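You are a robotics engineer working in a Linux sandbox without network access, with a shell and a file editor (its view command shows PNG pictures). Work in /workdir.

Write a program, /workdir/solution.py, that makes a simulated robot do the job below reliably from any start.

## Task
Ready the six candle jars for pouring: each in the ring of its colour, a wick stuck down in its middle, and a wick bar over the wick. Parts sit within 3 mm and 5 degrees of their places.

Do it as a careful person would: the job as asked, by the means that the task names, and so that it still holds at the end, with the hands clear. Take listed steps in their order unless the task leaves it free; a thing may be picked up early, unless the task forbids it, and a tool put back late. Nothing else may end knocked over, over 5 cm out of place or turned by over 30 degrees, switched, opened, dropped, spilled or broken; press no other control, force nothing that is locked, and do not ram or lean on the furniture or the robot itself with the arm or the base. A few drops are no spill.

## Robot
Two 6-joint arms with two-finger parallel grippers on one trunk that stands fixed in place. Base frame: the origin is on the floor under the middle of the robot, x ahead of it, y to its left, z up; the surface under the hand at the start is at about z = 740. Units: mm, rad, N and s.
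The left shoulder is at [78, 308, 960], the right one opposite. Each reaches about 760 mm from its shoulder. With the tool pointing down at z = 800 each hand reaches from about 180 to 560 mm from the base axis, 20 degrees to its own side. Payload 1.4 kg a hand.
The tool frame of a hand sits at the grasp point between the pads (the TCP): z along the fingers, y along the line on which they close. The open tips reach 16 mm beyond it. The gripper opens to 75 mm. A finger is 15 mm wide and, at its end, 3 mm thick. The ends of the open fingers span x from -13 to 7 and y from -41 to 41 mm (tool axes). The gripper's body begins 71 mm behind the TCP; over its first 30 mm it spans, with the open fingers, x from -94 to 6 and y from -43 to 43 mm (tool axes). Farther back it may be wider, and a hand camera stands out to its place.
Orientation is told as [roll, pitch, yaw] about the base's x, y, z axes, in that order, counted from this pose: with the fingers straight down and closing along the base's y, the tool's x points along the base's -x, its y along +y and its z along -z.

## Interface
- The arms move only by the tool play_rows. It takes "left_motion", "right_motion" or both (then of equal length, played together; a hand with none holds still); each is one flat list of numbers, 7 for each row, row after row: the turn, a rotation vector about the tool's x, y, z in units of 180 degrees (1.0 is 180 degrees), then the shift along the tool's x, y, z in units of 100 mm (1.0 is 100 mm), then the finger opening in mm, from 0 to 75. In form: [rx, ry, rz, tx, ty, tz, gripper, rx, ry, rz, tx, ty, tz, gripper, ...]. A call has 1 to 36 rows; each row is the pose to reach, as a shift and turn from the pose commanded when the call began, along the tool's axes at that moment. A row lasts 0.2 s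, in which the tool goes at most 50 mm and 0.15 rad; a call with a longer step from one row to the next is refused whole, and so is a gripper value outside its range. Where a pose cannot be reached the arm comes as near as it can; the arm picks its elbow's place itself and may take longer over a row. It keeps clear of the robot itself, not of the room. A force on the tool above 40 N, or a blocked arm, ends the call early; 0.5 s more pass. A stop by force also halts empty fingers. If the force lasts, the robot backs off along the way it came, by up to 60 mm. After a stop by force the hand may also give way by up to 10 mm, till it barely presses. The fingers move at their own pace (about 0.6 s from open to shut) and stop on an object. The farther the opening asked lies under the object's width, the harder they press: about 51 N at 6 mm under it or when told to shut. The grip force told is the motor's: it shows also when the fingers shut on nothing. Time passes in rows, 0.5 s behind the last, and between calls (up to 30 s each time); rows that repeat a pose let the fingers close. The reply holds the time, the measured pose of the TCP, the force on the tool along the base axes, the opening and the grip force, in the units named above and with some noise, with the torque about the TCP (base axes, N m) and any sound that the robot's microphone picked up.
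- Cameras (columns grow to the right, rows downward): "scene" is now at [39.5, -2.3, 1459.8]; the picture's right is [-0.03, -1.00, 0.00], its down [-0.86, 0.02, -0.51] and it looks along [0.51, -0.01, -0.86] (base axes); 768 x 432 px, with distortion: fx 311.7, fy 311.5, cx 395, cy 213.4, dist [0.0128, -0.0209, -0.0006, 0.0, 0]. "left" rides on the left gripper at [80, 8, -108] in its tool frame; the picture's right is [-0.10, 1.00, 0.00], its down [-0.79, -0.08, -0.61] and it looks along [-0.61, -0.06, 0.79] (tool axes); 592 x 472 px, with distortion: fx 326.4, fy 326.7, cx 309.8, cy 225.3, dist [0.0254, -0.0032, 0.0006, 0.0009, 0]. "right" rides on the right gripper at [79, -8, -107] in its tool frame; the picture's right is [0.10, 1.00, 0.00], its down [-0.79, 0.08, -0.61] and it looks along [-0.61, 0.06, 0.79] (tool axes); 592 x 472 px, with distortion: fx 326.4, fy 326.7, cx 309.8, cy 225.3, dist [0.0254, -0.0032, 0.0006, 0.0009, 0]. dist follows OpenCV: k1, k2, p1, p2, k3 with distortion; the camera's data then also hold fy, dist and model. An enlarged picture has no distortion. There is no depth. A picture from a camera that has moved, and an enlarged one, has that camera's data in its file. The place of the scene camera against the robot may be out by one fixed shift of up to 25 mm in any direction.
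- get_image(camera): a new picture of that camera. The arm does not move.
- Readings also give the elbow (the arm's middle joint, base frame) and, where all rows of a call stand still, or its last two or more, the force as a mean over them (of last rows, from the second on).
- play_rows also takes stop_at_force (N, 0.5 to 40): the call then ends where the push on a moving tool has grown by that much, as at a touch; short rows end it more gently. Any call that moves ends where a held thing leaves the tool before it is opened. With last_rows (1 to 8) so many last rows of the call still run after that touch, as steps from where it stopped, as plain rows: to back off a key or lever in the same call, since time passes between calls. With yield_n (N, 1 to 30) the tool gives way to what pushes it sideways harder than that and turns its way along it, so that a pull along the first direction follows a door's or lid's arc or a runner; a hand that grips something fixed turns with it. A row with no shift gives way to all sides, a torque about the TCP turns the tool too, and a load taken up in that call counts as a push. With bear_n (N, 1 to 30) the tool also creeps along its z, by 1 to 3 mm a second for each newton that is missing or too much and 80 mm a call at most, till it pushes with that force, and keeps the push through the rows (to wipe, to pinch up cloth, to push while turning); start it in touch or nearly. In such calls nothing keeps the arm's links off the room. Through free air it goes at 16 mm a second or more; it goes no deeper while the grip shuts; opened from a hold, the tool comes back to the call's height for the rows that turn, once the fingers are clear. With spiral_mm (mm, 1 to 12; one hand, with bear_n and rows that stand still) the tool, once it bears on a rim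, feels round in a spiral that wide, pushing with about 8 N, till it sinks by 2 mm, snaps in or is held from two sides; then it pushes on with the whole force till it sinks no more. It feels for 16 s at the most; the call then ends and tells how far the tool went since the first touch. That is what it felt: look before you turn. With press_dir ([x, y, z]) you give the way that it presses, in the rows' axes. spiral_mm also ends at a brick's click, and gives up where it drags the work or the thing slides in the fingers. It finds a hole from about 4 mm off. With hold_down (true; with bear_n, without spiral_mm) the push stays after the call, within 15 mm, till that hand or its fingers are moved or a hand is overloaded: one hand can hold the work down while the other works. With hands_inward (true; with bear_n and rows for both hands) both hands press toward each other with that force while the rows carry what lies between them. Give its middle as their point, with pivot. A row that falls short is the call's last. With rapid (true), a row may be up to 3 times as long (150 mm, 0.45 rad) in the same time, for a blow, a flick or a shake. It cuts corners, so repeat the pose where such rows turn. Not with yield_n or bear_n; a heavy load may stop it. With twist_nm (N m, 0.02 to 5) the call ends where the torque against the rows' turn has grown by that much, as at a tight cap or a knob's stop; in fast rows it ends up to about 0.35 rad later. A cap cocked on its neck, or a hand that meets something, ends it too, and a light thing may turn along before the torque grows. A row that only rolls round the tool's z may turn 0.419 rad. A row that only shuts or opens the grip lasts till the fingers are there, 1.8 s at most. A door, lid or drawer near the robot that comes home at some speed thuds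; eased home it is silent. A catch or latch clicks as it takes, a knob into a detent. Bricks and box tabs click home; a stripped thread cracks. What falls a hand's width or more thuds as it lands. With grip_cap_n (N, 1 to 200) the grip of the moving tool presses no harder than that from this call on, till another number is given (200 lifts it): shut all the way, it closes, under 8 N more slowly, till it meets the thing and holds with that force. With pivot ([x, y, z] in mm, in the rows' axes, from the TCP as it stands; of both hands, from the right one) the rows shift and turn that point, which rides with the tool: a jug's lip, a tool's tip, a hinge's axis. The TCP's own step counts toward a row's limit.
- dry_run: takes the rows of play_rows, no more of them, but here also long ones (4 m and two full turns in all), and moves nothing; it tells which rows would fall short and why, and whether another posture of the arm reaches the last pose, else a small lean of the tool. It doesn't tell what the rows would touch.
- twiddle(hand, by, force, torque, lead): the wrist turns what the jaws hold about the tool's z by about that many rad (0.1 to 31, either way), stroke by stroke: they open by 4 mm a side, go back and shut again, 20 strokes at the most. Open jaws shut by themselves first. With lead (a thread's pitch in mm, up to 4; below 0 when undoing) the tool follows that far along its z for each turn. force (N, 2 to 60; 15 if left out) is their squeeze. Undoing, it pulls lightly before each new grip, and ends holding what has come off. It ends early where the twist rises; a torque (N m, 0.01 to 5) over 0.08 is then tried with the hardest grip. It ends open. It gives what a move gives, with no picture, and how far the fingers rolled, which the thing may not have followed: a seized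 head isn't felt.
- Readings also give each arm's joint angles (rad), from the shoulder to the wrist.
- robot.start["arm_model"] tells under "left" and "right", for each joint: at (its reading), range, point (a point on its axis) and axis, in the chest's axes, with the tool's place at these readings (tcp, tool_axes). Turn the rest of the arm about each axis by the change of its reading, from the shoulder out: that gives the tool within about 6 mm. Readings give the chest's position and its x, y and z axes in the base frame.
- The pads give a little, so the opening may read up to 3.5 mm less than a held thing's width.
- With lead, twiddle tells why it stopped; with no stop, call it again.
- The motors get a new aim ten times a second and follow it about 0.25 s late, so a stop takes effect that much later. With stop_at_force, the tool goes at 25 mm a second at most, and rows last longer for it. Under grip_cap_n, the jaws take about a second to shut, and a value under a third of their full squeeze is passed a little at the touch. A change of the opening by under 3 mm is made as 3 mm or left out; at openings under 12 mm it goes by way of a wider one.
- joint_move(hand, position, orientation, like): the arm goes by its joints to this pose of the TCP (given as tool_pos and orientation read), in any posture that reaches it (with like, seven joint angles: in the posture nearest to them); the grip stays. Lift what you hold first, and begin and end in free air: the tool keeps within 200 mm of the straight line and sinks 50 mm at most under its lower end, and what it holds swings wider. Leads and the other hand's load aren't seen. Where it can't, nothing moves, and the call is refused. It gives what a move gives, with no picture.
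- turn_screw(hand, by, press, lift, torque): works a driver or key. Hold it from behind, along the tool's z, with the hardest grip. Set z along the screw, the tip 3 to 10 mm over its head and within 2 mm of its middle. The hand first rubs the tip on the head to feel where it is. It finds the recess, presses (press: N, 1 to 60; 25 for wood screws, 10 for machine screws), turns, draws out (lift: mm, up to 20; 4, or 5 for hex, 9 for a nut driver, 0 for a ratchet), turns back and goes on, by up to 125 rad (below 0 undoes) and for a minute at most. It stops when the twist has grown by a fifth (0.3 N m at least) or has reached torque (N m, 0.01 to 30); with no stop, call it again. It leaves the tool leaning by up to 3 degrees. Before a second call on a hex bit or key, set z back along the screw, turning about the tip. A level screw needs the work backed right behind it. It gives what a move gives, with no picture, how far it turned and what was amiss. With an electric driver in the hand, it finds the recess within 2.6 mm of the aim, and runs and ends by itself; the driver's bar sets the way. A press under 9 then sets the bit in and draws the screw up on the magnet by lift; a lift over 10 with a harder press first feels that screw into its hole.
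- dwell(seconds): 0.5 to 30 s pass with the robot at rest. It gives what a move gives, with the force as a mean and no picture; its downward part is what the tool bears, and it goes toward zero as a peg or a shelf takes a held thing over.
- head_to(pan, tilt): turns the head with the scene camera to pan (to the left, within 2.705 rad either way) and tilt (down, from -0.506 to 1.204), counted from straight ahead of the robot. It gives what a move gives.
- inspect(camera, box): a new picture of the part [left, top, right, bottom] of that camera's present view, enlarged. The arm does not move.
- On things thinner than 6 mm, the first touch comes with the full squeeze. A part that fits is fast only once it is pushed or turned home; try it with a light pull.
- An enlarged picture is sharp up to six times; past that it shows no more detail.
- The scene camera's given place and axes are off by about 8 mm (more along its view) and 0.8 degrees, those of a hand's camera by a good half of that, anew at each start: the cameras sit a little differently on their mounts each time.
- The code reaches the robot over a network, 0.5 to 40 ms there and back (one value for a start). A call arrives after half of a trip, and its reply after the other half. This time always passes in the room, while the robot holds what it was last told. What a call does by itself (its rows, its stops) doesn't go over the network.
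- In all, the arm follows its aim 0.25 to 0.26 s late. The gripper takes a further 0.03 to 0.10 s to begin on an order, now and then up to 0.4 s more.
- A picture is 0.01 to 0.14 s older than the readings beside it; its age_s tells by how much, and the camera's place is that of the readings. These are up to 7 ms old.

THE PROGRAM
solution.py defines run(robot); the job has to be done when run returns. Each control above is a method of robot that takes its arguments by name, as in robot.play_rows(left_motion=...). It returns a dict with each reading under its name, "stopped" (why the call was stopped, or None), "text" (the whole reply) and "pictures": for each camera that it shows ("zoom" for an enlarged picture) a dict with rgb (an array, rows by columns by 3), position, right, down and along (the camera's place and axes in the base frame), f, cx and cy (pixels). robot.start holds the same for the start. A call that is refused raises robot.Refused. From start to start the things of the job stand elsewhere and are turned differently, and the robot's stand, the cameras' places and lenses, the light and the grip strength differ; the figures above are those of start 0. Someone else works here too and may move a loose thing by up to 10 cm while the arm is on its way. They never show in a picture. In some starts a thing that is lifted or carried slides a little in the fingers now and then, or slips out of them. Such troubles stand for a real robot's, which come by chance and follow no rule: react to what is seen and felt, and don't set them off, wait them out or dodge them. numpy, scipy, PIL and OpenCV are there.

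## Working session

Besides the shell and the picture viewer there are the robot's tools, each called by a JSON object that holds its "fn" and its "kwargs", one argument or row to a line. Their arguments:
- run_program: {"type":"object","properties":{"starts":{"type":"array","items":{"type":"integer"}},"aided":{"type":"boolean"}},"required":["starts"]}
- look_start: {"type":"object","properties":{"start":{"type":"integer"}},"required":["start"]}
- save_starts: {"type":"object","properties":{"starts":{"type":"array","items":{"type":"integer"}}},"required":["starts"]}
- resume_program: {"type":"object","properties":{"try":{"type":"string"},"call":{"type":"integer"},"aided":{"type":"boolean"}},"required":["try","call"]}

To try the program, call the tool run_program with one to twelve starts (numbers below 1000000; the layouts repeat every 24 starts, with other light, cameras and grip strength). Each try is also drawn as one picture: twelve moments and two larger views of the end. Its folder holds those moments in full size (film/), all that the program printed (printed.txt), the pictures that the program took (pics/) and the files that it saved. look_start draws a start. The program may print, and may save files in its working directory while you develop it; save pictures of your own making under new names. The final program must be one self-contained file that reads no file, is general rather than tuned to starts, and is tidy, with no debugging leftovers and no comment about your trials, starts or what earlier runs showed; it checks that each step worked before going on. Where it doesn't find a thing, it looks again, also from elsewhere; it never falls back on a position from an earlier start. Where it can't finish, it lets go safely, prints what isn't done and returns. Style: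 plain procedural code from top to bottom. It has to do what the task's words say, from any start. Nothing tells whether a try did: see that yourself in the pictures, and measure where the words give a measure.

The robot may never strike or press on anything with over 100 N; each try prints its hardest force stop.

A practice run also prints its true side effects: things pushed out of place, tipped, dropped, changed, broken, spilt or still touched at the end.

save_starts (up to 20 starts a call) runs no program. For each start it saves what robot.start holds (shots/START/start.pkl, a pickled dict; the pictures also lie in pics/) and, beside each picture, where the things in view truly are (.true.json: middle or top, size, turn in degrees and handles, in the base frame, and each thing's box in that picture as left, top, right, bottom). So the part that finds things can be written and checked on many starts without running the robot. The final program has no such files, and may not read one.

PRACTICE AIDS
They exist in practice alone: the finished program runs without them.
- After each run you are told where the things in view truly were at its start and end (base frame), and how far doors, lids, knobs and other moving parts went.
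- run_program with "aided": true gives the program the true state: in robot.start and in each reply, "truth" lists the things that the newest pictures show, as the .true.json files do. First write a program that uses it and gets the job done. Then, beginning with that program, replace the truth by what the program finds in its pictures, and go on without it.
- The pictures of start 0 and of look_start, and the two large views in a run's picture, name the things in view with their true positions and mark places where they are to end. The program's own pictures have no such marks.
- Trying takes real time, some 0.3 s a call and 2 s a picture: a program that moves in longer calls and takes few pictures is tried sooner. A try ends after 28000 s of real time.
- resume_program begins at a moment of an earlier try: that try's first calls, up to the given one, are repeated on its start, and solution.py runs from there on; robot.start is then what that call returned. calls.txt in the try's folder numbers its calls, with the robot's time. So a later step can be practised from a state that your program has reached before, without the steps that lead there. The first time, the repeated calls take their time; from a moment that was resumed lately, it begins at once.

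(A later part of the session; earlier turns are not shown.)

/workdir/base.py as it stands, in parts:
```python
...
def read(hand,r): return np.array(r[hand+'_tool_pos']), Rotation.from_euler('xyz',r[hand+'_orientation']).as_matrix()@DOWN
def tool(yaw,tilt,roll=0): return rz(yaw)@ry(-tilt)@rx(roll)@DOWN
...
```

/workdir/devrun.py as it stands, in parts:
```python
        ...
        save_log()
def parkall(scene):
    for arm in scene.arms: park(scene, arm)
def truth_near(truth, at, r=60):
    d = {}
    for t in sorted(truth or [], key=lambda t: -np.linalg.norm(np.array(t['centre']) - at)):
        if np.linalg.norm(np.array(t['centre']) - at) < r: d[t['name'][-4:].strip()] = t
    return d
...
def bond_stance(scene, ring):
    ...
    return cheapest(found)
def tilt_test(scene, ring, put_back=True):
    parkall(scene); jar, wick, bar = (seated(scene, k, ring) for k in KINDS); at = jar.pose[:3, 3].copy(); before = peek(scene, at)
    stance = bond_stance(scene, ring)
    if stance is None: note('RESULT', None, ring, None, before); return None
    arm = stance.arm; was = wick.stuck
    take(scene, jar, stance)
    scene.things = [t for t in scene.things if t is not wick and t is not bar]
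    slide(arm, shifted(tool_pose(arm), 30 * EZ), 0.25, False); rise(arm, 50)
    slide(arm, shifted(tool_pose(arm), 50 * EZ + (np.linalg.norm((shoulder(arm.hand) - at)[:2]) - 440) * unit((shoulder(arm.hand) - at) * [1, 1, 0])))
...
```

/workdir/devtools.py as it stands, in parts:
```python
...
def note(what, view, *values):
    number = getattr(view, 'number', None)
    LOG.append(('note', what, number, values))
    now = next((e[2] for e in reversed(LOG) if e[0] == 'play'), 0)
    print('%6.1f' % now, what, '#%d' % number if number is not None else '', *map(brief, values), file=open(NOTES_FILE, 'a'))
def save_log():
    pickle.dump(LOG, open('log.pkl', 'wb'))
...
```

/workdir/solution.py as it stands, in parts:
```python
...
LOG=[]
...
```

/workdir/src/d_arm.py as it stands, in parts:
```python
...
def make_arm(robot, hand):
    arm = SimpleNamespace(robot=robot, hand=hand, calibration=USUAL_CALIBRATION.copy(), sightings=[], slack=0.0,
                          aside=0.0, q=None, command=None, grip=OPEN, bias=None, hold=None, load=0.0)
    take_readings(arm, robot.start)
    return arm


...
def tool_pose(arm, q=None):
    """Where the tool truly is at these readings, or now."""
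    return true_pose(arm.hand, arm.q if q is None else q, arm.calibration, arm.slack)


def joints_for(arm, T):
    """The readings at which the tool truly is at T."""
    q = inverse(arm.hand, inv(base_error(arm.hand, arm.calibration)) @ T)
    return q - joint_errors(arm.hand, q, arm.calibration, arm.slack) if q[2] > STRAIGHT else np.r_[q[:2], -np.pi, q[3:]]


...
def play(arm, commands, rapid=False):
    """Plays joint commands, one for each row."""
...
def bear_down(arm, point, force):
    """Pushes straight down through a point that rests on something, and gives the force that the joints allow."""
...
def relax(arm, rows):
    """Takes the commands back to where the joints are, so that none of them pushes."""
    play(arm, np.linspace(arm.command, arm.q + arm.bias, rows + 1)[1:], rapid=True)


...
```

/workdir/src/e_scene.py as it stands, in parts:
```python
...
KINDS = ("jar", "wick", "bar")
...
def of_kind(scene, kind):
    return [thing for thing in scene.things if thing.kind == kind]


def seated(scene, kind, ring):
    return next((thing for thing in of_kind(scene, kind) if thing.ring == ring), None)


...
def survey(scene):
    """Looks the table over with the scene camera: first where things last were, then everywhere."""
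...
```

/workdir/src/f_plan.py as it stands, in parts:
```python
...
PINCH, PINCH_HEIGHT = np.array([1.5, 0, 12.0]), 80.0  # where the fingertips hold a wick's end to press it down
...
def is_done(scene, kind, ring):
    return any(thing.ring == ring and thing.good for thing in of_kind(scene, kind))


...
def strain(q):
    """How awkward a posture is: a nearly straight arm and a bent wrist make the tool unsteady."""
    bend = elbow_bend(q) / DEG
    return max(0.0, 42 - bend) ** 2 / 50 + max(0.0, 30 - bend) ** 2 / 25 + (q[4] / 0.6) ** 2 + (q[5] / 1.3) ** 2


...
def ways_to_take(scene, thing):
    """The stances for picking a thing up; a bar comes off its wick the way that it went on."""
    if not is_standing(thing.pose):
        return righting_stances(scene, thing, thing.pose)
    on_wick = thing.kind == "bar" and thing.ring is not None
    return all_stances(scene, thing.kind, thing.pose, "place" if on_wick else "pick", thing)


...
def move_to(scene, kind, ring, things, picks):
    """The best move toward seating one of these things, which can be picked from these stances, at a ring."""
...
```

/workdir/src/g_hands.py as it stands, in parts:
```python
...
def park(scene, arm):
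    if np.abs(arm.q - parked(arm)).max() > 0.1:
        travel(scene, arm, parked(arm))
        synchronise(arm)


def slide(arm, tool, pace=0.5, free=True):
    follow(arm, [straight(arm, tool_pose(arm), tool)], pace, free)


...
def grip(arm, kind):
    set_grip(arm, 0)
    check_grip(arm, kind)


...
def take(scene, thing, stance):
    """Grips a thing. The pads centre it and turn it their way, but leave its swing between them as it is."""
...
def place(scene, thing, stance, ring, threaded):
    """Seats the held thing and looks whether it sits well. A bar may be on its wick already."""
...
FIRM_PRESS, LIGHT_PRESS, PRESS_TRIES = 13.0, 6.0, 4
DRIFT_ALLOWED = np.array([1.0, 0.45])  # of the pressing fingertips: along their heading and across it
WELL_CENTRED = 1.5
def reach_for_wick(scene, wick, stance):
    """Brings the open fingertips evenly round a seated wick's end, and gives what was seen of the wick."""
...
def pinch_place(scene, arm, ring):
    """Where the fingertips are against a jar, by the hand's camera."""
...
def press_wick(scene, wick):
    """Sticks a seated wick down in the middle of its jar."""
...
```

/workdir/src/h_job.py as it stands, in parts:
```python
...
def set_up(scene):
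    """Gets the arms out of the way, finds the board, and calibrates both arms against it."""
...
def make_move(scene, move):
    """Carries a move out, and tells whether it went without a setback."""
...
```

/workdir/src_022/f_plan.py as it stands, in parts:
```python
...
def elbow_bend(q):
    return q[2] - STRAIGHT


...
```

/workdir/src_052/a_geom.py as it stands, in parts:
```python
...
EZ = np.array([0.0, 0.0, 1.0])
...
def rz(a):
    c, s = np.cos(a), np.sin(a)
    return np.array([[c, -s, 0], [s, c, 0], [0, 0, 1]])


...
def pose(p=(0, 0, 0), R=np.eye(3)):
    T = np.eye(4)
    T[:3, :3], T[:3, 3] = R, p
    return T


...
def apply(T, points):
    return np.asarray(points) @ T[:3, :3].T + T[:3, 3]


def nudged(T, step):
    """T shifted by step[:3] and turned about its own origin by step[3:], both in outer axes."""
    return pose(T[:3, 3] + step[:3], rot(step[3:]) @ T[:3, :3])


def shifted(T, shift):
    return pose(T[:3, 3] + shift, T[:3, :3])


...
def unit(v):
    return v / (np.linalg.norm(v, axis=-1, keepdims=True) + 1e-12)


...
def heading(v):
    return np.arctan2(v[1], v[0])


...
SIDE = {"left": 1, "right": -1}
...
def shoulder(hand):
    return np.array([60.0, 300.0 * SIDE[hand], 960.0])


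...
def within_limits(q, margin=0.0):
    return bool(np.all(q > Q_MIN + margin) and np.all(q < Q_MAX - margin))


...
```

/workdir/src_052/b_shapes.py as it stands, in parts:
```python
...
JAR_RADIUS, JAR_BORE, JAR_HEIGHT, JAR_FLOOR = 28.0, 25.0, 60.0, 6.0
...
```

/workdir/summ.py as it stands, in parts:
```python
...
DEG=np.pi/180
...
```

```bash
cd /workdir; cat > exp28h.py <<'E'
VARIANT='C'
def press_once(scene, wick, stance):
    arm = stance.arm; H = rz(heading(-stance.tool[:3, 0]))
    reach_for_wick(scene, wick, stance)
    start = pinch_place(scene, arm, wick.ring); q0 = arm.q.copy()
    grip(arm, "wick")
    q1, f0, roll, rest = arm.q.copy(), arm.force.copy(), tool_pose(arm)[2, 1] / DEG, arm.command.copy()
    foot = PINCH - PINCH_HEIGHT * tool_pose(arm)[2, :3]
    force = bear_down(arm, foot, FIRM_PRESS)
    drift, felt = (pinch_place(scene, arm, wick.ring) - start), arm.force.copy(); q2 = arm.q.copy()
    if VARIANT == 'A': play(arm, list(np.linspace(arm.command, rest, 9)[1:]) + [rest] * 3)
    else: bear_down(arm, foot, 3.0 if VARIANT == 'D' else 6.0)
    back, q3, held, f1 = pinch_place(scene, arm, wick.ring) - start, arm.q.copy(), apply(tool_pose(arm), PINCH), arm.force.copy()
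    arm.grip = stance.opening; plunge = np.zeros(3)
    if VARIANT == 'A': play(arm, [arm.command] * 2)
    elif VARIANT == 'B':
        play(arm, [arm.command] * 2 + [q3 + arm.bias], rapid=True)
    else: relax(arm, 1)
    wick.pose = shifted(wick.pose, drift * [1, 1, 0])
    note("PRESSED", None, wick.ring, dict(var=VARIANT, force=force, f0=f0 @ H, felt=felt[2], ff=felt @ H, f1=f1 @ H, drift=drift @ H, back=back @ H, roll=roll, h=start[2] - 26, rel=(apply(tool_pose(arm), PINCH) - held) @ H, tilt=np.arccos(-stance.tool[2, 2]) / DEG, bend=elbow_bend(q0) / DEG, grip=(q1 - q0) * 1e3, dq=(q2 - q1) * 1e3, dq2=(q3 - q2) * 1e3, dq3=(arm.q - q3) * 1e3, q=q0, hand=arm.hand, yaw=heading(-stance.tool[:3, 0]) / DEG))
    return felt[2] > 0.6 * force and np.linalg.norm((drift @ H)[:2] / DRIFT_ALLOWED) < 1
def check_wick(scene, arm, wick):
    wick.good = True
def seat_one(scene,kind,ring):
    for _ in range(4):
        if is_done(scene,kind,ring) or (kind!='jar' and seated(scene,kind,ring)): return
        parkall(scene)
        if not seated(scene,kind,ring): survey(scene)
        things = [t for t in of_kind(scene, kind) if not t.good]
        if seated(scene,kind,ring): things=[seated(scene,kind,ring)]
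        make_move(scene, move_to(scene, kind, ring, things, [ways_to_take(scene, t) for t in things]))
def offsets(at):
    d = truth_near([e for e in LOG if e[0] == 'look'][-1][7], at, 75)
    return {k: np.r_[np.subtract(d[k]['centre'], d['jar']['centre']), d[k]['tilt'], d[k]['yaw']] for k in ('wick', 'bar') if k in d and 'jar' in d}
def quick_test(scene, ring):
    jar, wick, bar = (seated(scene, k, ring) for k in KINDS); at = jar.pose[:3, 3].copy()
    stance = bond_stance(scene, ring); arm = stance.arm
    for other in scene.arms:
        if other is not arm: park(scene, other)
    take(scene, jar, stance); a = offsets(at + 45 * EZ)
    scene.things = [t for t in scene.things if t is not wick and t is not bar]
    slide(arm, shifted(tool_pose(arm), 30 * EZ), 0.25, False)
    slide(arm, shifted(tool_pose(arm), 70 * EZ + (np.linalg.norm((shoulder(arm.hand) - at)[:2]) - 480) * unit((shoulder(arm.hand) - at) * [1, 1, 0])), 0.7)
    T = tool_pose(arm)
    options = [nudged(T, np.r_[0, 0, 0, s * 46 * DEG, 0, 0]) for s in (1, -1)]
    T2 = min(options, key=lambda X: strain(joints_for(arm, X)) + 1e3 * (not within_limits(joints_for(arm, X), 0.05)))
    slide(arm, T2, 0.6); slide(arm, T, 0.6)
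    scene.tries['jar', ring] = 4
    try: place(scene, jar, stance, ring, False)
    except Trouble as t:
        note('SETBACK', None, str(t))
        if arm.hold is not None: raise
    c = offsets(at + 45 * EZ); jar.good = True
    stuck = bool(np.linalg.norm((a['wick'] - c['wick'])[:2]) < 3.1) if 'wick' in a and 'wick' in c else None
    note('RESULT', None, ring, stuck, a, c, wick.stuck)
    scene.things += [wick, bar]
    if 'wick' in c: wick.pose = pose(jar.pose[:3, 3] + JAR_FLOOR * EZ + c['wick'][:3] * [1, 1, 0])
    wick.looks, wick.good, wick.stuck = 0, False, False
    return stuck
def run(robot):
    global VARIANT, PRESS_TRIES, WELL_CENTRED
    cv2.setNumThreads(1); PRESS_TRIES, WELL_CENTRED = 2, -1
    scene = SimpleNamespace(robot=robot, arms=[make_arm(robot, hand) for hand in SIDE], things=[], cards=[], setbacks=[], misses=[], tries=Counter())
    set_up(scene); rng=np.random.default_rng(int(abs(robot.start["left_tool_pos"][0]) * 10)); ring=int(rng.integers(3)); out=''
    try:
        for kind in KINDS: seat_one(scene, kind, ring)
        wick = seated(scene, 'wick', ring)
        LOG.append(("things", pickle.dumps([scene.things, scene.board, scene.cards, scene.poster, [a.calibration for a in scene.arms]])))
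        for VARIANT in list(rng.permutation(list('ABCD'))) + list(rng.permutation(list('ABCD'))):
            scene.setbacks = []; note('TRIAL', None, ring, VARIANT)
            for _ in range(2):
                try: press_wick(scene, wick); break
                except Trouble as t: note('SETBACK', None, str(t))
            else: out += ' %s-' % VARIANT; continue
            ok = wick.stuck
            out += ' %s%s%s' % (VARIANT, {True: '+', False: 'FAIL', None: '?'}[quick_test(scene, ring)], '' if ok else '!'); save_log()
    except Exception as e:
        import traceback; print(traceback.format_exc()[-300:])
    print(ring, out); save_log()
E
python3 - <<'E'
s=open('/workdir/devrun.py').read()
b=s[s.index('def parkall'):s.index('def tilt_test')]
open('/workdir/bond.py','w').write(b)
open('/workdir/exp28.py','w').write(b+open('/workdir/exp28h.py').read())
E
python3 build.py exp28.py; sed -n '/^def move_to/,/^def /p' src/f_plan.py; python3 summ.py 053_start56 | tail -32
```

```text
2333 lines
def move_to(scene, kind, ring, things, picks):
    """The best move toward seating one of these things, which can be picked from these stances, at a ring."""
    there = in_the_way(scene, kind, ring)
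    if there and (there.kind != kind or ring not in there.rings):
        return clear_away(scene, there)
    places = all_stances(scene, kind, seat(scene, kind, ring), "place", there)
    suited = [(thing, stances) for thing, stances in zip(things, picks)
              if thing is there or (not there and thing.ring is None and ring in thing.rings)]
    move = cheapest(carry(thing, stances, places, ring) for thing, stances in suited)
    if places and (move is None or (move.cost > least_cost(places) + DETOUR[kind] + 8 and not there)):
        easiest = sorted((pair for pair in suited if pair[1]), key=lambda pair: least_cost(pair[1]))[:2]
        move = cheapest([move] + [carry_by_stages(scene, thing, stances, places) for thing, stances in easiest])
    return move


def fetch_early(scene, thing):
 404 066 wick(358,-133)>0 l c1 t25 #96-103  0.49
 494 press 0 t25 b37 #104-105  (14N 0.2 -0.0) wick0.57 wick0.29
 507 056 wick(419,-134)>1 l c2 t33 #109-116  0.08
 565 press 1 t33 b49 #117-118  (14N -0.2 -0.1) wick0.07 wick0.10
 578 046 wick(418,-193)>2 r c2 t33 #122-129  0.33
 635 press 2 t33 b46 #130-131  (13N -0.5 -0.1) wick0.16 wick0.11
 648 036 wick(358,-193)>3 l c2 t33 #135-142  0.23
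 714 press 3 t5 b45 #143-144  (15N -0.2 0.4) wick0.14 wick0.34
 727 026 wick(416,-252)>4 r c2 t33 #148-155  0.25
 785 press 4 t25 b70 #156-157  (16N -0.4 -0.0) wick0.20 wick0.20
 797 016 wick(358,-252)>5 r c0 t15 #161-168  0.26
 852 press 5 t25 b64 #169-170  (14N -0.5 -0.1) wick0.34 wick0.39
 866 006 bar(328,-11)>0 l c13 t26 #174-181  0.59
 935 press 0 t25 b45 #182-191  (15N 0.4 -0.4) (14N 0.7 -0.6) (16N 0.3 -0.2) wick0.88 bar0.37 wick0.45
 990 005 bar(531,-155)>1 r c26 t41 #195-202  0.20
1077 press 1 t33 b49 #203-208  (13N 0.9 -0.5) (14N 0.7 -0.2) wick0.81 bar0.41 wick0.60
1111 004 bar(646,-263)>2 r c9 t40 #212-219  0.26
1176 press 2 t33 b47 #220-221  (11N -0.2 -0.1) wick0.18 bar0.44 wick0.38
1189 003 bar(543,-334)>3 r c15 t41 #225-232  0.20
1266 press 3 t5 b43 #233-234  (15N -0.1 0.1) wick0.37 bar0.25 wick0.40
1279 002 bar(509,-267)>4 r c5 t33 #238-245  0.20
1346 press 4 t25 b70 #246-247  (15N 0.1 0.0) wick0.28 bar0.38 wick0.26
1358 001 bar(741,-302)>pinch r c8 t51 #251-251 
1385 001 bar(742,-300)>(326,-12) r c31 t51 #255-255 
1423 001 bar(329,-10)>5 r c3 t15 #259-266  0.16
1481 press 5 t25 b64 #267-268  (15N 0.7 0.0) wick0.53 bar0.23 wick0.27
1532 BOND 3 True  
1578 BOND 5 False  
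1627 BOND 4 False  
1671 BOND 0 False  
1716 BOND 2 False  
1760 BOND 1 False  
```

{"fn": "run_program", "kwargs": {
  "starts": [56,58,52,57,3,19,5,7,1,48,49,53],
  "aided": true
}}

```text
start 56: the program ran to its end; ended at 1080 s after 889 calls; force stops 0; side effects: none; picture: runs/054_start56/film.png
truly, at the start (base frame, mm): candle jar middle [350.0, 164.0, 770.0], turned 35.0 degrees; tabbed wick middle [366.0, -114.0, 789.0], turned -91.0 degrees; wick bar middle [626.0, -79.0, 747.0], turned 3.0 degrees; candle jar middle [731.0, 427.0, 770.0], turned 100.0 degrees; tabbed wick middle [364.0, -174.0, 789.0], turned -91.0 degrees; wick bar middle [539.0, -140.0, 747.0], turned -170.0 degrees; candle jar middle [448.0, 484.0, 770.0], turned -110.0 degrees; tabbed wick middle [363.0, -234.0, 789.0], turned -91.0 degrees; wick bar middle [515.0, -251.0, 747.0], turned -22.0 degrees; candle jar middle [675.0, 289.0, 770.0], turned 66.0 degrees; tabbed wick middle [426.0, -115.0, 789.0], turned -91.0 degrees; wick bar middle [652.0, -249.0, 747.0], turned -9.0 degrees; candle jar middle [315.0, 335.0, 770.0], turned -158.0 degrees; tabbed wick middle [424.0, -175.0, 789.0], turned -91.0 degrees; wick bar middle [548.0, -318.0, 747.0], turned 157.0 degrees; candle jar middle [615.0, 397.0, 770.0], turned 128.0 degrees
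truly, at the end (base frame, mm): candle jar middle [350.0, 164.0, 770.0], turned 35.0 degrees; tabbed wick middle [366.0, -114.0, 789.0], turned -92.0 degrees; wick bar middle [626.0, -79.0, 747.0], turned 3.0 degrees; candle jar middle [731.0, 427.0, 770.0], turned 100.0 degrees; tabbed wick middle [364.0, -174.0, 789.0], turned -92.0 degrees; wick bar middle [539.0, -140.0, 747.0], turned -170.0 degrees; candle jar middle [448.0, 484.0, 770.0], turned -110.0 degrees; tabbed wick middle [363.0, -234.0, 789.0], turned -92.0 degrees; wick bar middle [515.0, -251.0, 747.0], turned -22.0 degrees; candle jar middle [675.0, 289.0, 770.0], turned 66.0 degrees; tabbed wick middle [565.0, -9.0, 802.0], turned 59.0 degrees; wick bar middle [568.0, -3.0, 815.0], turned 82.0 degrees; candle jar middle [315.0, 335.0, 770.0], turned -158.0 degrees; tabbed wick middle [424.0, -175.0, 789.0], turned -92.0 degrees; wick bar middle [548.0, -318.0, 747.0], turned 157.0 degrees; candle jar middle [567.0, -3.0, 782.0], turned 88.0 degrees
2  DFAIL CFAIL! BFAIL AFAIL CFAIL BFAIL! AFAIL DFAIL

start 58: the program ran to its end; ended at 1067 s after 826 calls; force stops 0; side effects: none; picture: runs/054_start58/film.png
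truly, at the start (base frame, mm): candle jar middle [528.0, 159.0, 770.0], turned 23.0 degrees; tabbed wick middle [325.0, -295.0, 789.0], turned -73.0 degrees; wick bar middle [639.0, -246.0, 747.0], turned -16.0 degrees; candle jar middle [365.0, 152.0, 770.0], turned -115.0 degrees; tabbed wick middle [343.0, -352.0, 789.0], turned -73.0 degrees; wick bar middle [554.0, -318.0, 747.0], turned 24.0 degrees; candle jar middle [457.0, 342.0, 770.0], turned 58.0 degrees; tabbed wick middle [361.0, -410.0, 789.0], turned -73.0 degrees; wick bar middle [755.0, -323.0, 747.0], turned 3.0 degrees; tabbed wick middle [383.0, -277.0, 789.0], turned -73.0 degrees; wick bar middle [556.0, -377.0, 747.0], turned 168.0 degrees; candle jar middle [265.0, 284.0, 770.0], turned -94.0 degrees; tabbed wick middle [400.0, -335.0, 789.0], turned -73.0 degrees; wick bar middle [459.0, -496.0, 747.0], turned 30.0 degrees; candle jar middle [351.0, 27.0, 770.0], turned -114.0 degrees; tabbed wick middle [418.0, -392.0, 789.0], turned -73.0 degrees
truly, at the end (base frame, mm): candle jar middle [528.0, 159.0, 770.0], turned 23.0 degrees; tabbed wick middle [325.0, -295.0, 789.0], turned -73.0 degrees; wick bar middle [639.0, -246.0, 747.0], turned -16.0 degrees; candle jar middle [365.0, 152.0, 770.0], turned -115.0 degrees; tabbed wick middle [343.0, -352.0, 789.0], turned -73.0 degrees; wick bar middle [554.0, -318.0, 747.0], turned 24.0 degrees; candle jar middle [567.0, 32.0, 782.0], turned 28.0 degrees; tabbed wick middle [361.0, -410.0, 789.0], turned -73.0 degrees; wick bar middle [755.0, -323.0, 747.0], turned 3.0 degrees; candle jar middle [698.0, 232.0, 770.0], turned -37.0 degrees; tabbed wick middle [567.0, 40.0, 803.0], turned -7.0 degrees; wick bar middle [556.0, -377.0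, 747.0], turned 168.0 degrees; candle jar middle [265.0, 284.0, 770.0], turned -94.0 degrees; tabbed wick middle [400.0, -335.0, 789.0], turned -73.0 degrees; wick bar middle [459.0, -496.0, 747.0], turned 30.0 degrees; candle jar middle [351.0, 27.0, 770.0], turned -114.0 degrees
0  DFAIL! B+! A+! CFAIL B+! D+! C+ AFAIL

start 52: the program ran to its end; ended at 1061 s after 882 calls; force stops 0; side effects: none; picture: runs/054_start52/film.png
truly, at the start (base frame, mm): candle jar middle [723.0, 372.0, 770.0], turned 60.0 degrees; tabbed wick middle [362.0, -225.0, 789.0], turned -89.0 degrees; wick bar middle [711.0, -236.0, 747.0], turned -124.0 degrees; candle jar middle [486.0, 209.0, 770.0], turned 137.0 degrees; tabbed wick middle [363.0, -285.0, 789.0], turned -89.0 degrees; wick bar middle [563.0, -295.0, 747.0], turned 13.0 degrees; candle jar middle [499.0, 343.0, 770.0], turned -127.0 degrees; tabbed wick middle [364.0, -345.0, 789.0], turned -89.0 degrees; wick bar middle [525.0, -372.0, 747.0], turned -3.0 degrees; candle jar middle [672.0, 211.0, 770.0], turned -167.0 degrees; tabbed wick middle [422.0, -224.0, 789.0], turned -89.0 degrees; wick bar middle [640.0, -387.0, 747.0], turned 13.0 degrees; candle jar middle [625.0, 381.0, 770.0], turned -15.0 degrees; tabbed wick middle [423.0, -284.0, 789.0], turned -89.0 degrees; wick bar middle [552.0, -474.0, 747.0], turned -26.0 degrees; candle jar middle [399.0, 116.0, 770.0], turned 30.0 degrees
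truly, at the end (base frame, mm): candle jar middle [723.0, 372.0, 770.0], turned 60.0 degrees; tabbed wick middle [617.0, 35.0, 802.0], turned -9.0 degrees; wick bar middle [711.0, -236.0, 747.0], turned -124.0 degrees; candle jar middle [486.0, 209.0, 770.0], turned 137.0 degrees; tabbed wick middle [363.0, -285.0, 789.0], turned -89.0 degrees; wick bar middle [563.0, -295.0, 747.0], turned 13.0 degrees; candle jar middle [616.0, 33.0, 782.0], turned -156.0 degrees; tabbed wick middle [364.0, -345.0, 789.0], turned -89.0 degrees; wick bar middle [618.0, 33.0, 815.0], turned -73.0 degrees; candle jar middle [672.0, 211.0, 770.0], turned -167.0 degrees; tabbed wick middle [422.0, -224.0, 789.0], turned -89.0 degrees; wick bar middle [640.0, -387.0, 747.0], turned 13.0 degrees; tabbed wick middle [423.0, -284.0, 789.0], turned -89.0 degrees; wick bar middle [552.0, -474.0, 747.0], turned -26.0 degrees; candle jar middle [399.0, 116.0, 770.0], turned 30.0 degrees; tabbed wick middle [424.0, -344.0, 789.0], turned -89.0 degrees
^^^^^^^^^^^^^^^
  File "solution.py", line 1711, in take
    reach_for(scene, thing, stance)
    ~~~~~~~~~^^^^^^^^^^^^^^^^^^^^^^
  File "solution.py", line 1705, in reach_for
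    raise Trouble("the fingers do not get down to the %s" % kind)
<run_path>.Trouble: the fingers do not get down to the jar

0  AFAIL B+ C+! D+ B+! AFAIL! D+!

start 57: the program ran to its end; ended at 958 s after 793 calls; force stops 0; side effects: none; picture: runs/054_start57/film.png
truly, at the start (base frame, mm): candle jar middle [380.0, 272.0, 770.0], turned 101.0 degrees; tabbed wick middle [439.0, -115.0, 789.0], turned -121.0 degrees; wick bar middle [628.0, -88.0, 747.0], turned 42.0 degrees; candle jar middle [312.0, 118.0, 770.0], turned 102.0 degrees; tabbed wick middle [408.0, -166.0, 789.0], turned -121.0 degrees; wick bar middle [620.0, -157.0, 747.0], turned -1.0 degrees; candle jar middle [503.0, 349.0, 770.0], turned 170.0 degrees; tabbed wick middle [377.0, -217.0, 789.0], turned -121.0 degrees; wick bar middle [622.0, -194.0, 747.0], turned -3.0 degrees; candle jar middle [598.0, 297.0, 770.0], turned 98.0 degrees; tabbed wick middle [491.0, -146.0, 789.0], turned -121.0 degrees; wick bar middle [630.0, -237.0, 747.0], turned 7.0 degrees; candle jar middle [375.0, 499.0, 770.0], turned -124.0 degrees; tabbed wick middle [459.0, -197.0, 789.0], turned -121.0 degrees; wick bar middle [597.0, -298.0, 747.0], turned 1.0 degrees; candle jar middle [663.0, 488.0, 770.0], turned 28.0 degrees
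truly, at the end (base frame, mm): candle jar middle [380.0, 272.0, 770.0], turned 101.0 degrees; tabbed wick middle [567.0, 6.0, 802.0], turned -98.0 degrees; wick bar middle [628.0, -88.0, 747.0], turned 42.0 degrees; candle jar middle [567.0, -2.0, 782.0], turned 80.0 degrees; tabbed wick middle [408.0, -166.0, 789.0], turned -121.0 degrees; wick bar middle [620.0, -157.0, 747.0], turned -1.0 degrees; candle jar middle [503.0, 349.0, 770.0], turned 170.0 degrees; tabbed wick middle [377.0, -217.0, 789.0], turned -121.0 degrees; wick bar middle [622.0, -194.0, 747.0], turned -3.0 degrees; candle jar middle [598.0, 297.0, 770.0], turned 98.0 degrees; tabbed wick middle [490.0, -146.0, 789.0], turned -121.0 degrees; wick bar middle [630.0, -237.0, 747.0], turned 7.0 degrees; candle jar middle [375.0, 499.0, 770.0], turned -124.0 degrees; tabbed wick middle [459.0, -197.0, 789.0], turned -121.0 degrees; wick bar middle [566.0, -1.0, 815.0], turned 104.0 degrees; candle jar middle [663.0, 488.0, 770.0], turned 28.0 degrees
2  D+ A- C+! B+ D+ C+ B+ AFAIL

start 3: the program ran to its end; ended at 1195 s after 1024 calls; force stops 0; side effects: none; picture: runs/054_start3/film.png
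truly, at the start (base frame, mm): candle jar middle [319.0, 328.0, 770.0], turned -21.0 degrees; tabbed wick middle [345.0, -209.0, 789.0], turned -109.0 degrees; wick bar middle [600.0, -210.0, 747.0], turned -5.0 degrees; candle jar middle [355.0, 40.0, 770.0], turned -156.0 degrees; tabbed wick middle [326.0, -266.0, 789.0], turned -109.0 degrees; wick bar middle [568.0, -252.0, 747.0], turned -1.0 degrees; candle jar middle [493.0, 372.0, 770.0], turned -174.0 degrees; tabbed wick middle [306.0, -323.0, 789.0], turned -109.0 degrees; wick bar middle [521.0, -307.0, 747.0], turned 15.0 degrees; candle jar middle [505.0, 233.0, 770.0], turned -49.0 degrees; tabbed wick middle [402.0, -229.0, 789.0], turned -109.0 degrees; wick bar middle [504.0, -383.0, 747.0], turned -24.0 degrees; candle jar middle [728.0, 324.0, 770.0], turned -63.0 degrees; tabbed wick middle [383.0, -286.0, 789.0], turned -109.0 degrees; wick bar middle [674.0, -332.0, 747.0], turned -17.0 degrees; candle jar middle [635.0, 302.0, 770.0], turned 92.0 degrees
truly, at the end (base frame, mm): candle jar middle [319.0, 328.0, 770.0], turned -21.0 degrees; tabbed wick middle [567.0, 76.0, 802.0], turned -28.0 degrees; wick bar middle [600.0, -210.0, 747.0], turned -5.0 degrees; candle jar middle [355.0, 40.0, 770.0], turned -156.0 degrees; tabbed wick middle [325.0, -267.0, 789.0], turned -109.0 degrees; wick bar middle [568.0, -252.0, 747.0], turned -1.0 degrees; tabbed wick middle [306.0, -323.0, 789.0], turned -109.0 degrees; wick bar middle [521.0, -307.0, 747.0], turned 15.0 degrees; candle jar middle [566.0, 82.0, 782.0], turned -65.0 degrees; tabbed wick middle [402.0, -229.0, 789.0], turned -109.0 degrees; wick bar middle [565.0, 82.0, 815.0], turned -82.0 degrees; candle jar middle [728.0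, 324.0, 770.0], turned -63.0 degrees; tabbed wick middle [382.0, -286.0, 789.0], turned -109.0 degrees; wick bar middle [674.0, -332.0, 747.0], turned -17.0 degrees; candle jar middle [635.0, 302.0, 770.0], turned 92.0 degrees; tabbed wick middle [363.0, -343.0, 789.0], turned -109.0 degrees
Setback: the bar is not where it was.
0  CFAIL AFAIL! DFAIL B+ DFAIL! B+ C+! AFAIL

start 19: the program ran to its end; ended at 1013 s after 779 calls; force stops 0; side effects: none; picture: runs/054_start19/film.png
truly, at the start (base frame, mm): candle jar middle [522.0, 254.0, 770.0], turned 78.0 degrees; tabbed wick middle [301.0, -172.0, 789.0], turned -78.0 degrees; wick bar middle [502.0, -258.0, 747.0], turned -26.0 degrees; candle jar middle [623.0, 194.0, 770.0], turned 77.0 degrees; tabbed wick middle [313.0, -231.0, 789.0], turned -78.0 degrees; wick bar middle [595.0, -253.0, 747.0], turned 0.0 degrees; candle jar middle [248.0, 243.0, 770.0], turned 77.0 degrees; tabbed wick middle [325.0, -290.0, 789.0], turned -78.0 degrees; wick bar middle [773.0, -227.0, 747.0], turned -173.0 degrees; candle jar middle [712.0, 392.0, 770.0], turned 129.0 degrees; tabbed wick middle [360.0, -160.0, 789.0], turned -78.0 degrees; wick bar middle [706.0, -271.0, 747.0], turned -5.0 degrees; candle jar middle [394.0, 401.0, 770.0], turned 43.0 degrees; tabbed wick middle [372.0, -219.0, 789.0], turned -78.0 degrees; wick bar middle [588.0, -398.0, 747.0], turned 14.0 degrees; candle jar middle [327.0, 66.0, 770.0], turned 120.0 degrees
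truly, at the end (base frame, mm): candle jar middle [566.0, -10.0, 782.0], turned 49.0 degrees; tabbed wick middle [301.0, -172.0, 789.0], turned -78.0 degrees; wick bar middle [502.0, -258.0, 747.0], turned -26.0 degrees; candle jar middle [623.0, 194.0, 770.0], turned 77.0 degrees; tabbed wick middle [313.0, -231.0, 789.0], turned -78.0 degrees; wick bar middle [566.0, -9.0, 815.0], turned 75.0 degrees; candle jar middle [248.0, 243.0, 770.0], turned 77.0 degrees; tabbed wick middle [325.0, -290.0, 789.0], turned -78.0 degrees; wick bar middle [773.0, -227.0, 747.0], turned -173.0 degrees; candle jar middle [712.0, 392.0, 770.0], turned 129.0 degrees; tabbed wick middle [566.0, -12.0, 802.0], turned -52.0 degrees; wick bar middle [706.0, -271.0, 747.0], turned -5.0 degrees; tabbed wick middle [372.0, -219.0, 789.0], turned -78.0 degrees; wick bar middle [588.0, -398.0, 747.0], turned 14.0 degrees; candle jar middle [327.0, 66.0, 770.0], turned 120.0 degrees; tabbed wick middle [384.0, -278.0, 789.0], turned -78.0 degrees
Setback: the jar is not where it was.
1  B+ C+! AFAIL D+! DFAIL C+ BFAIL A+!

start 5: the program ran to its end; ended at 494 s after 407 calls; force stops 0; side effects: cd jar2 is still touched; picture: runs/054_start5/film.png
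truly, at the start (base frame, mm): candle jar middle [417.0, 259.0, 770.0], turned 14.0 degrees; tabbed wick middle [311.0, -139.0, 789.0], turned -80.0 degrees; wick bar middle [568.0, -164.0, 747.0], turned 9.0 degrees; candle jar middle [344.0, 58.0, 770.0], turned 66.0 degrees; tabbed wick middle [322.0, -198.0, 789.0], turned -80.0 degrees; wick bar middle [518.0, -234.0, 747.0], turned -1.0 degrees; candle jar middle [536.0, 276.0, 770.0], turned -102.0 degrees; tabbed wick middle [333.0, -257.0, 789.0], turned -80.0 degrees; wick bar middle [667.0, -207.0, 747.0], turned 77.0 degrees; candle jar middle [627.0, 261.0, 770.0], turned -118.0 degrees; tabbed wick middle [370.0, -128.0, 789.0], turned -80.0 degrees; wick bar middle [701.0, -300.0, 747.0], turned -17.0 degrees; candle jar middle [585.0, 403.0, 770.0], turned -76.0 degrees; tabbed wick middle [381.0, -187.0, 789.0], turned -80.0 degrees; wick bar middle [491.0, -386.0, 747.0], turned -9.0 degrees; candle jar middle [320.0, 288.0, 770.0], turned 149.0 degrees
truly, at the end (base frame, mm): candle jar middle [417.0, 259.0, 770.0], turned 14.0 degrees; tabbed wick middle [311.0, -139.0, 789.0], turned -80.0 degrees; wick bar middle [568.0, -164.0, 747.0], turned 9.0 degrees; candle jar middle [344.0, 58.0, 770.0], turned 66.0 degrees; tabbed wick middle [322.0, -198.0, 789.0], turned -80.0 degrees; wick bar middle [518.0, -234.0, 747.0], turned -1.0 degrees; candle jar middle [568.0, 130.0, 789.0], turned -110.0 degrees; tabbed wick middle [333.0, -257.0, 789.0], turned -80.0 degrees; wick bar middle [667.0, -207.0, 747.0], turned 77.0 degrees; candle jar middle [627.0, 261.0, 770.0], turned -118.0 degrees; tabbed wick middle [568.0, 143.0, 807.0], turned 36.0 degrees; wick bar middle [701.0, -300.0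, 747.0], turned -17.0 degrees; candle jar middle [585.0, 403.0, 770.0], turned -76.0 degrees; tabbed wick middle [381.0, -187.0, 789.0], turned -80.0 degrees; wick bar middle [566.0, 139.0, 821.0], turned -82.0 degrees; candle jar middle [320.0, 288.0, 770.0], turned 149.0 degrees
Setback: the bar is not where it was.
, line 1812, in place_jar
    goal = goal_for(scene, see_load(arm, "jar"), "jar", ring) + aside
                           ~~~~~~~~^^^^^^^^^^^^
  File "solution.py", line 1765, in see_load
    raise Trouble("the %s is not seen in the hand" % kind)
<run_path>.Trouble: the jar is not seen in the hand

0  AFAIL

start 7: the program ran to its end; ended at 1061 s after 882 calls; force stops 0; side effects: none; picture: runs/054_start7/film.png
truly, at the start (base frame, mm): candle jar middle [484.0, 341.0, 770.0], turned -21.0 degrees; tabbed wick middle [317.0, -314.0, 789.0], turned -62.0 degrees; wick bar middle [655.0, -245.0, 747.0], turned 67.0 degrees; candle jar middle [343.0, -86.0, 770.0], turned 168.0 degrees; tabbed wick middle [346.0, -367.0, 789.0], turned -62.0 degrees; wick bar middle [623.0, -328.0, 747.0], turned 3.0 degrees; candle jar middle [331.0, 228.0, 770.0], turned 113.0 degrees; tabbed wick middle [374.0, -420.0, 789.0], turned -62.0 degrees; wick bar middle [621.0, -405.0, 747.0], turned -14.0 degrees; candle jar middle [574.0, 190.0, 770.0], turned -110.0 degrees; tabbed wick middle [370.0, -285.0, 789.0], turned -62.0 degrees; wick bar middle [715.0, -415.0, 747.0], turned 22.0 degrees; candle jar middle [444.0, 196.0, 770.0], turned 40.0 degrees; tabbed wick middle [399.0, -338.0, 789.0], turned -62.0 degrees; wick bar middle [548.0, -536.0, 747.0], turned -85.0 degrees; candle jar middle [717.0, 336.0, 770.0], turned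 -58.0 degrees
truly, at the end (base frame, mm): candle jar middle [484.0, 341.0, 770.0], turned -21.0 degrees; tabbed wick middle [317.0, -314.0, 789.0], turned -62.0 degrees; wick bar middle [655.0, -245.0, 747.0], turned 67.0 degrees; candle jar middle [343.0, -86.0, 770.0], turned 168.0 degrees; tabbed wick middle [346.0, -367.0, 789.0], turned -62.0 degrees; wick bar middle [623.0, -328.0, 747.0], turned 3.0 degrees; candle jar middle [566.0, -19.0, 782.0], turned 75.0 degrees; tabbed wick middle [374.0, -419.0, 789.0], turned -62.0 degrees; wick bar middle [565.0, -18.0, 815.0], turned 87.0 degrees; candle jar middle [574.0, 190.0, 770.0], turned -110.0 degrees; tabbed wick middle [370.0, -285.0, 789.0], turned -62.0 degrees; wick bar middle [715.0, -415.0, 747.0], turned 22.0 degrees; candle jar middle [444.0, 196.0, 770.0], turned 40.0 degrees; tabbed wick middle [399.0, -338.0, 789.0], turned -62.0 degrees; wick bar middle [548.0, -536.0, 747.0], turned -85.0 degrees; candle jar middle [717.0, 336.0, 770.0], turned -58.0 degrees
0  D? B?! A?! C? B? D?! C? A?

start 1: the program ran to its end; ended at 1119 s after 875 calls; force stops 0; side effects: none; picture: runs/054_start1/film.png
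truly, at the start (base frame, mm): candle jar middle [377.0, 417.0, 770.0], turned 139.0 degrees; tabbed wick middle [415.0, -225.0, 789.0], turned -104.0 degrees; wick bar middle [698.0, -96.0, 747.0], turned 92.0 degrees; candle jar middle [529.0, 289.0, 770.0], turned -10.0 degrees; tabbed wick middle [400.0, -284.0, 789.0], turned -104.0 degrees; wick bar middle [657.0, -237.0, 747.0], turned 137.0 degrees; candle jar middle [614.0, 201.0, 770.0], turned -56.0 degrees; tabbed wick middle [386.0, -342.0, 789.0], turned -104.0 degrees; wick bar middle [589.0, -311.0, 747.0], turned -9.0 degrees; candle jar middle [500.0, 462.0, 770.0], turned 94.0 degrees; tabbed wick middle [473.0, -240.0, 789.0], turned -104.0 degrees; wick bar middle [707.0, -319.0, 747.0], turned -27.0 degrees; candle jar middle [623.0, 329.0, 770.0], turned 147.0 degrees; tabbed wick middle [458.0, -298.0, 789.0], turned -104.0 degrees; wick bar middle [571.0, -372.0, 747.0], turned 30.0 degrees; candle jar middle [312.0, 291.0, 770.0], turned -55.0 degrees
truly, at the end (base frame, mm): candle jar middle [377.0, 417.0, 770.0], turned 139.0 degrees; tabbed wick middle [566.0, -110.0, 802.0], turned 90.0 degrees; wick bar middle [698.0, -96.0, 747.0], turned 92.0 degrees; candle jar middle [481.0, 302.0, 770.0], turned -9.0 degrees; tabbed wick middle [400.0, -284.0, 789.0], turned -104.0 degrees; wick bar middle [657.0, -237.0, 747.0], turned 137.0 degrees; candle jar middle [614.0, 201.0, 770.0], turned -56.0 degrees; tabbed wick middle [386.0, -342.0, 789.0], turned -104.0 degrees; wick bar middle [589.0, -311.0, 747.0], turned -9.0 degrees; candle jar middle [500.0, 462.0, 770.0], turned 94.0 degrees; tabbed wick middle [473.0, -240.0, 789.0], turned -104.0 degrees; wick bar middle [707.0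, -319.0, 747.0], turned -27.0 degrees; candle jar middle [623.0, 329.0, 770.0], turned 147.0 degrees; tabbed wick middle [458.0, -298.0, 789.0], turned -104.0 degrees; wick bar middle [571.0, -372.0, 747.0], turned 30.0 degrees; candle jar middle [567.0, -102.0, 782.0], turned -102.0 degrees
Setback: the jar is not where it was.
2  BFAIL AFAIL C+ DFAIL! C+ AFAIL! B+ DFAIL

start 48: the program ran to its end; ended at 918 s after 715 calls; force stops 0; side effects: none; picture: runs/054_start48/film.png
truly, at the start (base frame, mm): candle jar middle [517.0, 211.0, 770.0], turned -45.0 degrees; tabbed wick middle [377.0, -306.0, 789.0], turned -108.0 degrees; wick bar middle [559.0, -293.0, 747.0], turned 13.0 degrees; candle jar middle [303.0, -108.0, 770.0], turned 122.0 degrees; tabbed wick middle [359.0, -363.0, 789.0], turned -108.0 degrees; wick bar middle [562.0, -372.0, 747.0], turned 5.0 degrees; candle jar middle [685.0, 166.0, 770.0], turned -120.0 degrees; tabbed wick middle [340.0, -420.0, 789.0], turned -108.0 degrees; wick bar middle [663.0, -318.0, 747.0], turned -85.0 degrees; candle jar middle [578.0, 342.0, 770.0], turned -28.0 degrees; tabbed wick middle [434.0, -324.0, 789.0], turned -108.0 degrees; wick bar middle [560.0, -430.0, 747.0], turned 10.0 degrees; candle jar middle [350.0, 404.0, 770.0], turned -88.0 degrees; tabbed wick middle [416.0, -381.0, 789.0], turned -108.0 degrees; wick bar middle [656.0, -503.0, 747.0], turned -13.0 degrees; candle jar middle [402.0, 80.0, 770.0], turned 150.0 degrees
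truly, at the end (base frame, mm): candle jar middle [517.0, 211.0, 770.0], turned -45.0 degrees; tabbed wick middle [377.0, -306.0, 789.0], turned -108.0 degrees; wick bar middle [559.0, -293.0, 747.0], turned 13.0 degrees; candle jar middle [303.0, -108.0, 770.0], turned 122.0 degrees; tabbed wick middle [359.0, -363.0, 789.0], turned -108.0 degrees; wick bar middle [562.0, -372.0, 747.0], turned 5.0 degrees; candle jar middle [685.0, 166.0, 770.0], turned -120.0 degrees; tabbed wick middle [340.0, -420.0, 789.0], turned -108.0 degrees; wick bar middle [663.0, -318.0, 747.0], turned -85.0 degrees; candle jar middle [566.0, -18.0, 783.0], turned -62.0 degrees; tabbed wick middle [434.0, -324.0, 789.0], turned -108.0 degrees; wick bar middle [567.0, -16.0, 816.0], turned 88.0 degrees; candle jar middle [350.0, 404.0, 770.0], turned -88.0 degrees; tabbed wick middle [416.0, -381.0, 789.0], turned -108.0 degrees; wick bar middle [656.0, -503.0, 747.0], turned -13.0 degrees; candle jar middle [402.0, 80.0, 770.0], turned 150.0 degrees
0  C?! B- D? A? B?! C? A? D?

start 49: the program ran to its end; ended at 307 s after 250 calls; force stops 0; side effects: cd jar1 is still touched; picture: runs/054_start49/film.png
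truly, at the start (base frame, mm): candle jar middle [377.0, 417.0, 770.0], turned 139.0 degrees; tabbed wick middle [415.0, -225.0, 789.0], turned -104.0 degrees; wick bar middle [698.0, -96.0, 747.0], turned 92.0 degrees; candle jar middle [529.0, 289.0, 770.0], turned -10.0 degrees; tabbed wick middle [400.0, -284.0, 789.0], turned -104.0 degrees; wick bar middle [657.0, -237.0, 747.0], turned 137.0 degrees; candle jar middle [614.0, 201.0, 770.0], turned -56.0 degrees; tabbed wick middle [386.0, -342.0, 789.0], turned -104.0 degrees; wick bar middle [589.0, -311.0, 747.0], turned -9.0 degrees; candle jar middle [500.0, 462.0, 770.0], turned 94.0 degrees; tabbed wick middle [473.0, -240.0, 789.0], turned -104.0 degrees; wick bar middle [707.0, -319.0, 747.0], turned -27.0 degrees; candle jar middle [623.0, 329.0, 770.0], turned 147.0 degrees; tabbed wick middle [458.0, -298.0, 789.0], turned -104.0 degrees; wick bar middle [571.0, -372.0, 747.0], turned 30.0 degrees; candle jar middle [312.0, 291.0, 770.0], turned -55.0 degrees
truly, at the end (base frame, mm): candle jar middle [377.0, 417.0, 770.0], turned 139.0 degrees; tabbed wick middle [565.0, -104.0, 807.0], turned -97.0 degrees; wick bar middle [698.0, -96.0, 747.0], turned 92.0 degrees; candle jar middle [567.0, -99.0, 788.0], turned -48.0 degrees; tabbed wick middle [400.0, -283.0, 789.0], turned -104.0 degrees; wick bar middle [657.0, -237.0, 747.0], turned 137.0 degrees; candle jar middle [614.0, 201.0, 770.0], turned -56.0 degrees; tabbed wick middle [386.0, -342.0, 789.0], turned -104.0 degrees; wick bar middle [589.0, -311.0, 747.0], turned -9.0 degrees; candle jar middle [500.0, 462.0, 770.0], turned 94.0 degrees; tabbed wick middle [473.0, -240.0, 789.0], turned -104.0 degrees; wick bar middle [707.0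, -319.0, 747.0], turned -27.0 degrees; candle jar middle [623.0, 329.0, 770.0], turned 147.0 degrees; tabbed wick middle [458.0, -298.0, 789.0], turned -104.0 degrees; wick bar middle [571.0, -372.0, 747.0], turned 30.0 degrees; candle jar middle [312.0, 291.0, 770.0], turned -55.0 degrees
, line 1812, in place_jar
    goal = goal_for(scene, see_load(arm, "jar"), "jar", ring) + aside
                           ~~~~~~~~^^^^^^^^^^^^
  File "solution.py", line 1765, in see_load
    raise Trouble("the %s is not seen in the hand" % kind)
<run_path>.Trouble: the jar is not seen in the hand

2

start 53: the program ran to its end; ended at 961 s after 800 calls; force stops 0; side effects: none; picture: runs/054_start53/film.png
truly, at the start (base frame, mm): candle jar middle [417.0, 259.0, 770.0], turned 14.0 degrees; tabbed wick middle [311.0, -139.0, 789.0], turned -80.0 degrees; wick bar middle [568.0, -164.0, 747.0], turned 9.0 degrees; candle jar middle [344.0, 58.0, 770.0], turned 66.0 degrees; tabbed wick middle [322.0, -198.0, 789.0], turned -80.0 degrees; wick bar middle [518.0, -234.0, 747.0], turned -1.0 degrees; tabbed wick middle [333.0, -257.0, 789.0], turned -80.0 degrees; wick bar middle [667.0, -207.0, 747.0], turned 77.0 degrees; candle jar middle [627.0, 261.0, 770.0], turned -118.0 degrees; tabbed wick middle [370.0, -128.0, 789.0], turned -80.0 degrees; wick bar middle [701.0, -300.0, 747.0], turned -17.0 degrees; candle jar middle [585.0, 403.0, 770.0], turned -76.0 degrees; tabbed wick middle [381.0, -187.0, 789.0], turned -80.0 degrees; wick bar middle [491.0, -386.0, 747.0], turned -9.0 degrees; candle jar middle [320.0, 288.0, 770.0], turned 149.0 degrees; tabbed wick middle [392.0, -246.0, 789.0], turned -80.0 degrees
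truly, at the end (base frame, mm): candle jar middle [417.0, 259.0, 770.0], turned 14.0 degrees; tabbed wick middle [311.0, -139.0, 789.0], turned -80.0 degrees; wick bar middle [568.0, -164.0, 747.0], turned 9.0 degrees; candle jar middle [344.0, 58.0, 770.0], turned 66.0 degrees; tabbed wick middle [322.0, -198.0, 789.0], turned -80.0 degrees; wick bar middle [518.0, -234.0, 747.0], turned -1.0 degrees; candle jar middle [566.0, 133.0, 782.0], turned -119.0 degrees; tabbed wick middle [333.0, -257.0, 789.0], turned -80.0 degrees; wick bar middle [667.0, -207.0, 747.0], turned 77.0 degrees; candle jar middle [627.0, 261.0, 770.0], turned -118.0 degrees; tabbed wick middle [566.0, 133.0, 802.0], turned -13.0 degrees; wick bar middle [701.0, -300.0, 747.0], turned -17.0 degrees; candle jar middle [585.0, 403.0, 770.0], turned -76.0 degrees; tabbed wick middle [381.0, -187.0, 789.0], turned -80.0 degrees; wick bar middle [566.0, 133.0, 815.0], turned -91.0 degrees; candle jar middle [320.0, 288.0, 770.0], turned 149.0 degrees
0  AFAIL! D+! BFAIL! C+ D+ AFAIL B+ C+
```

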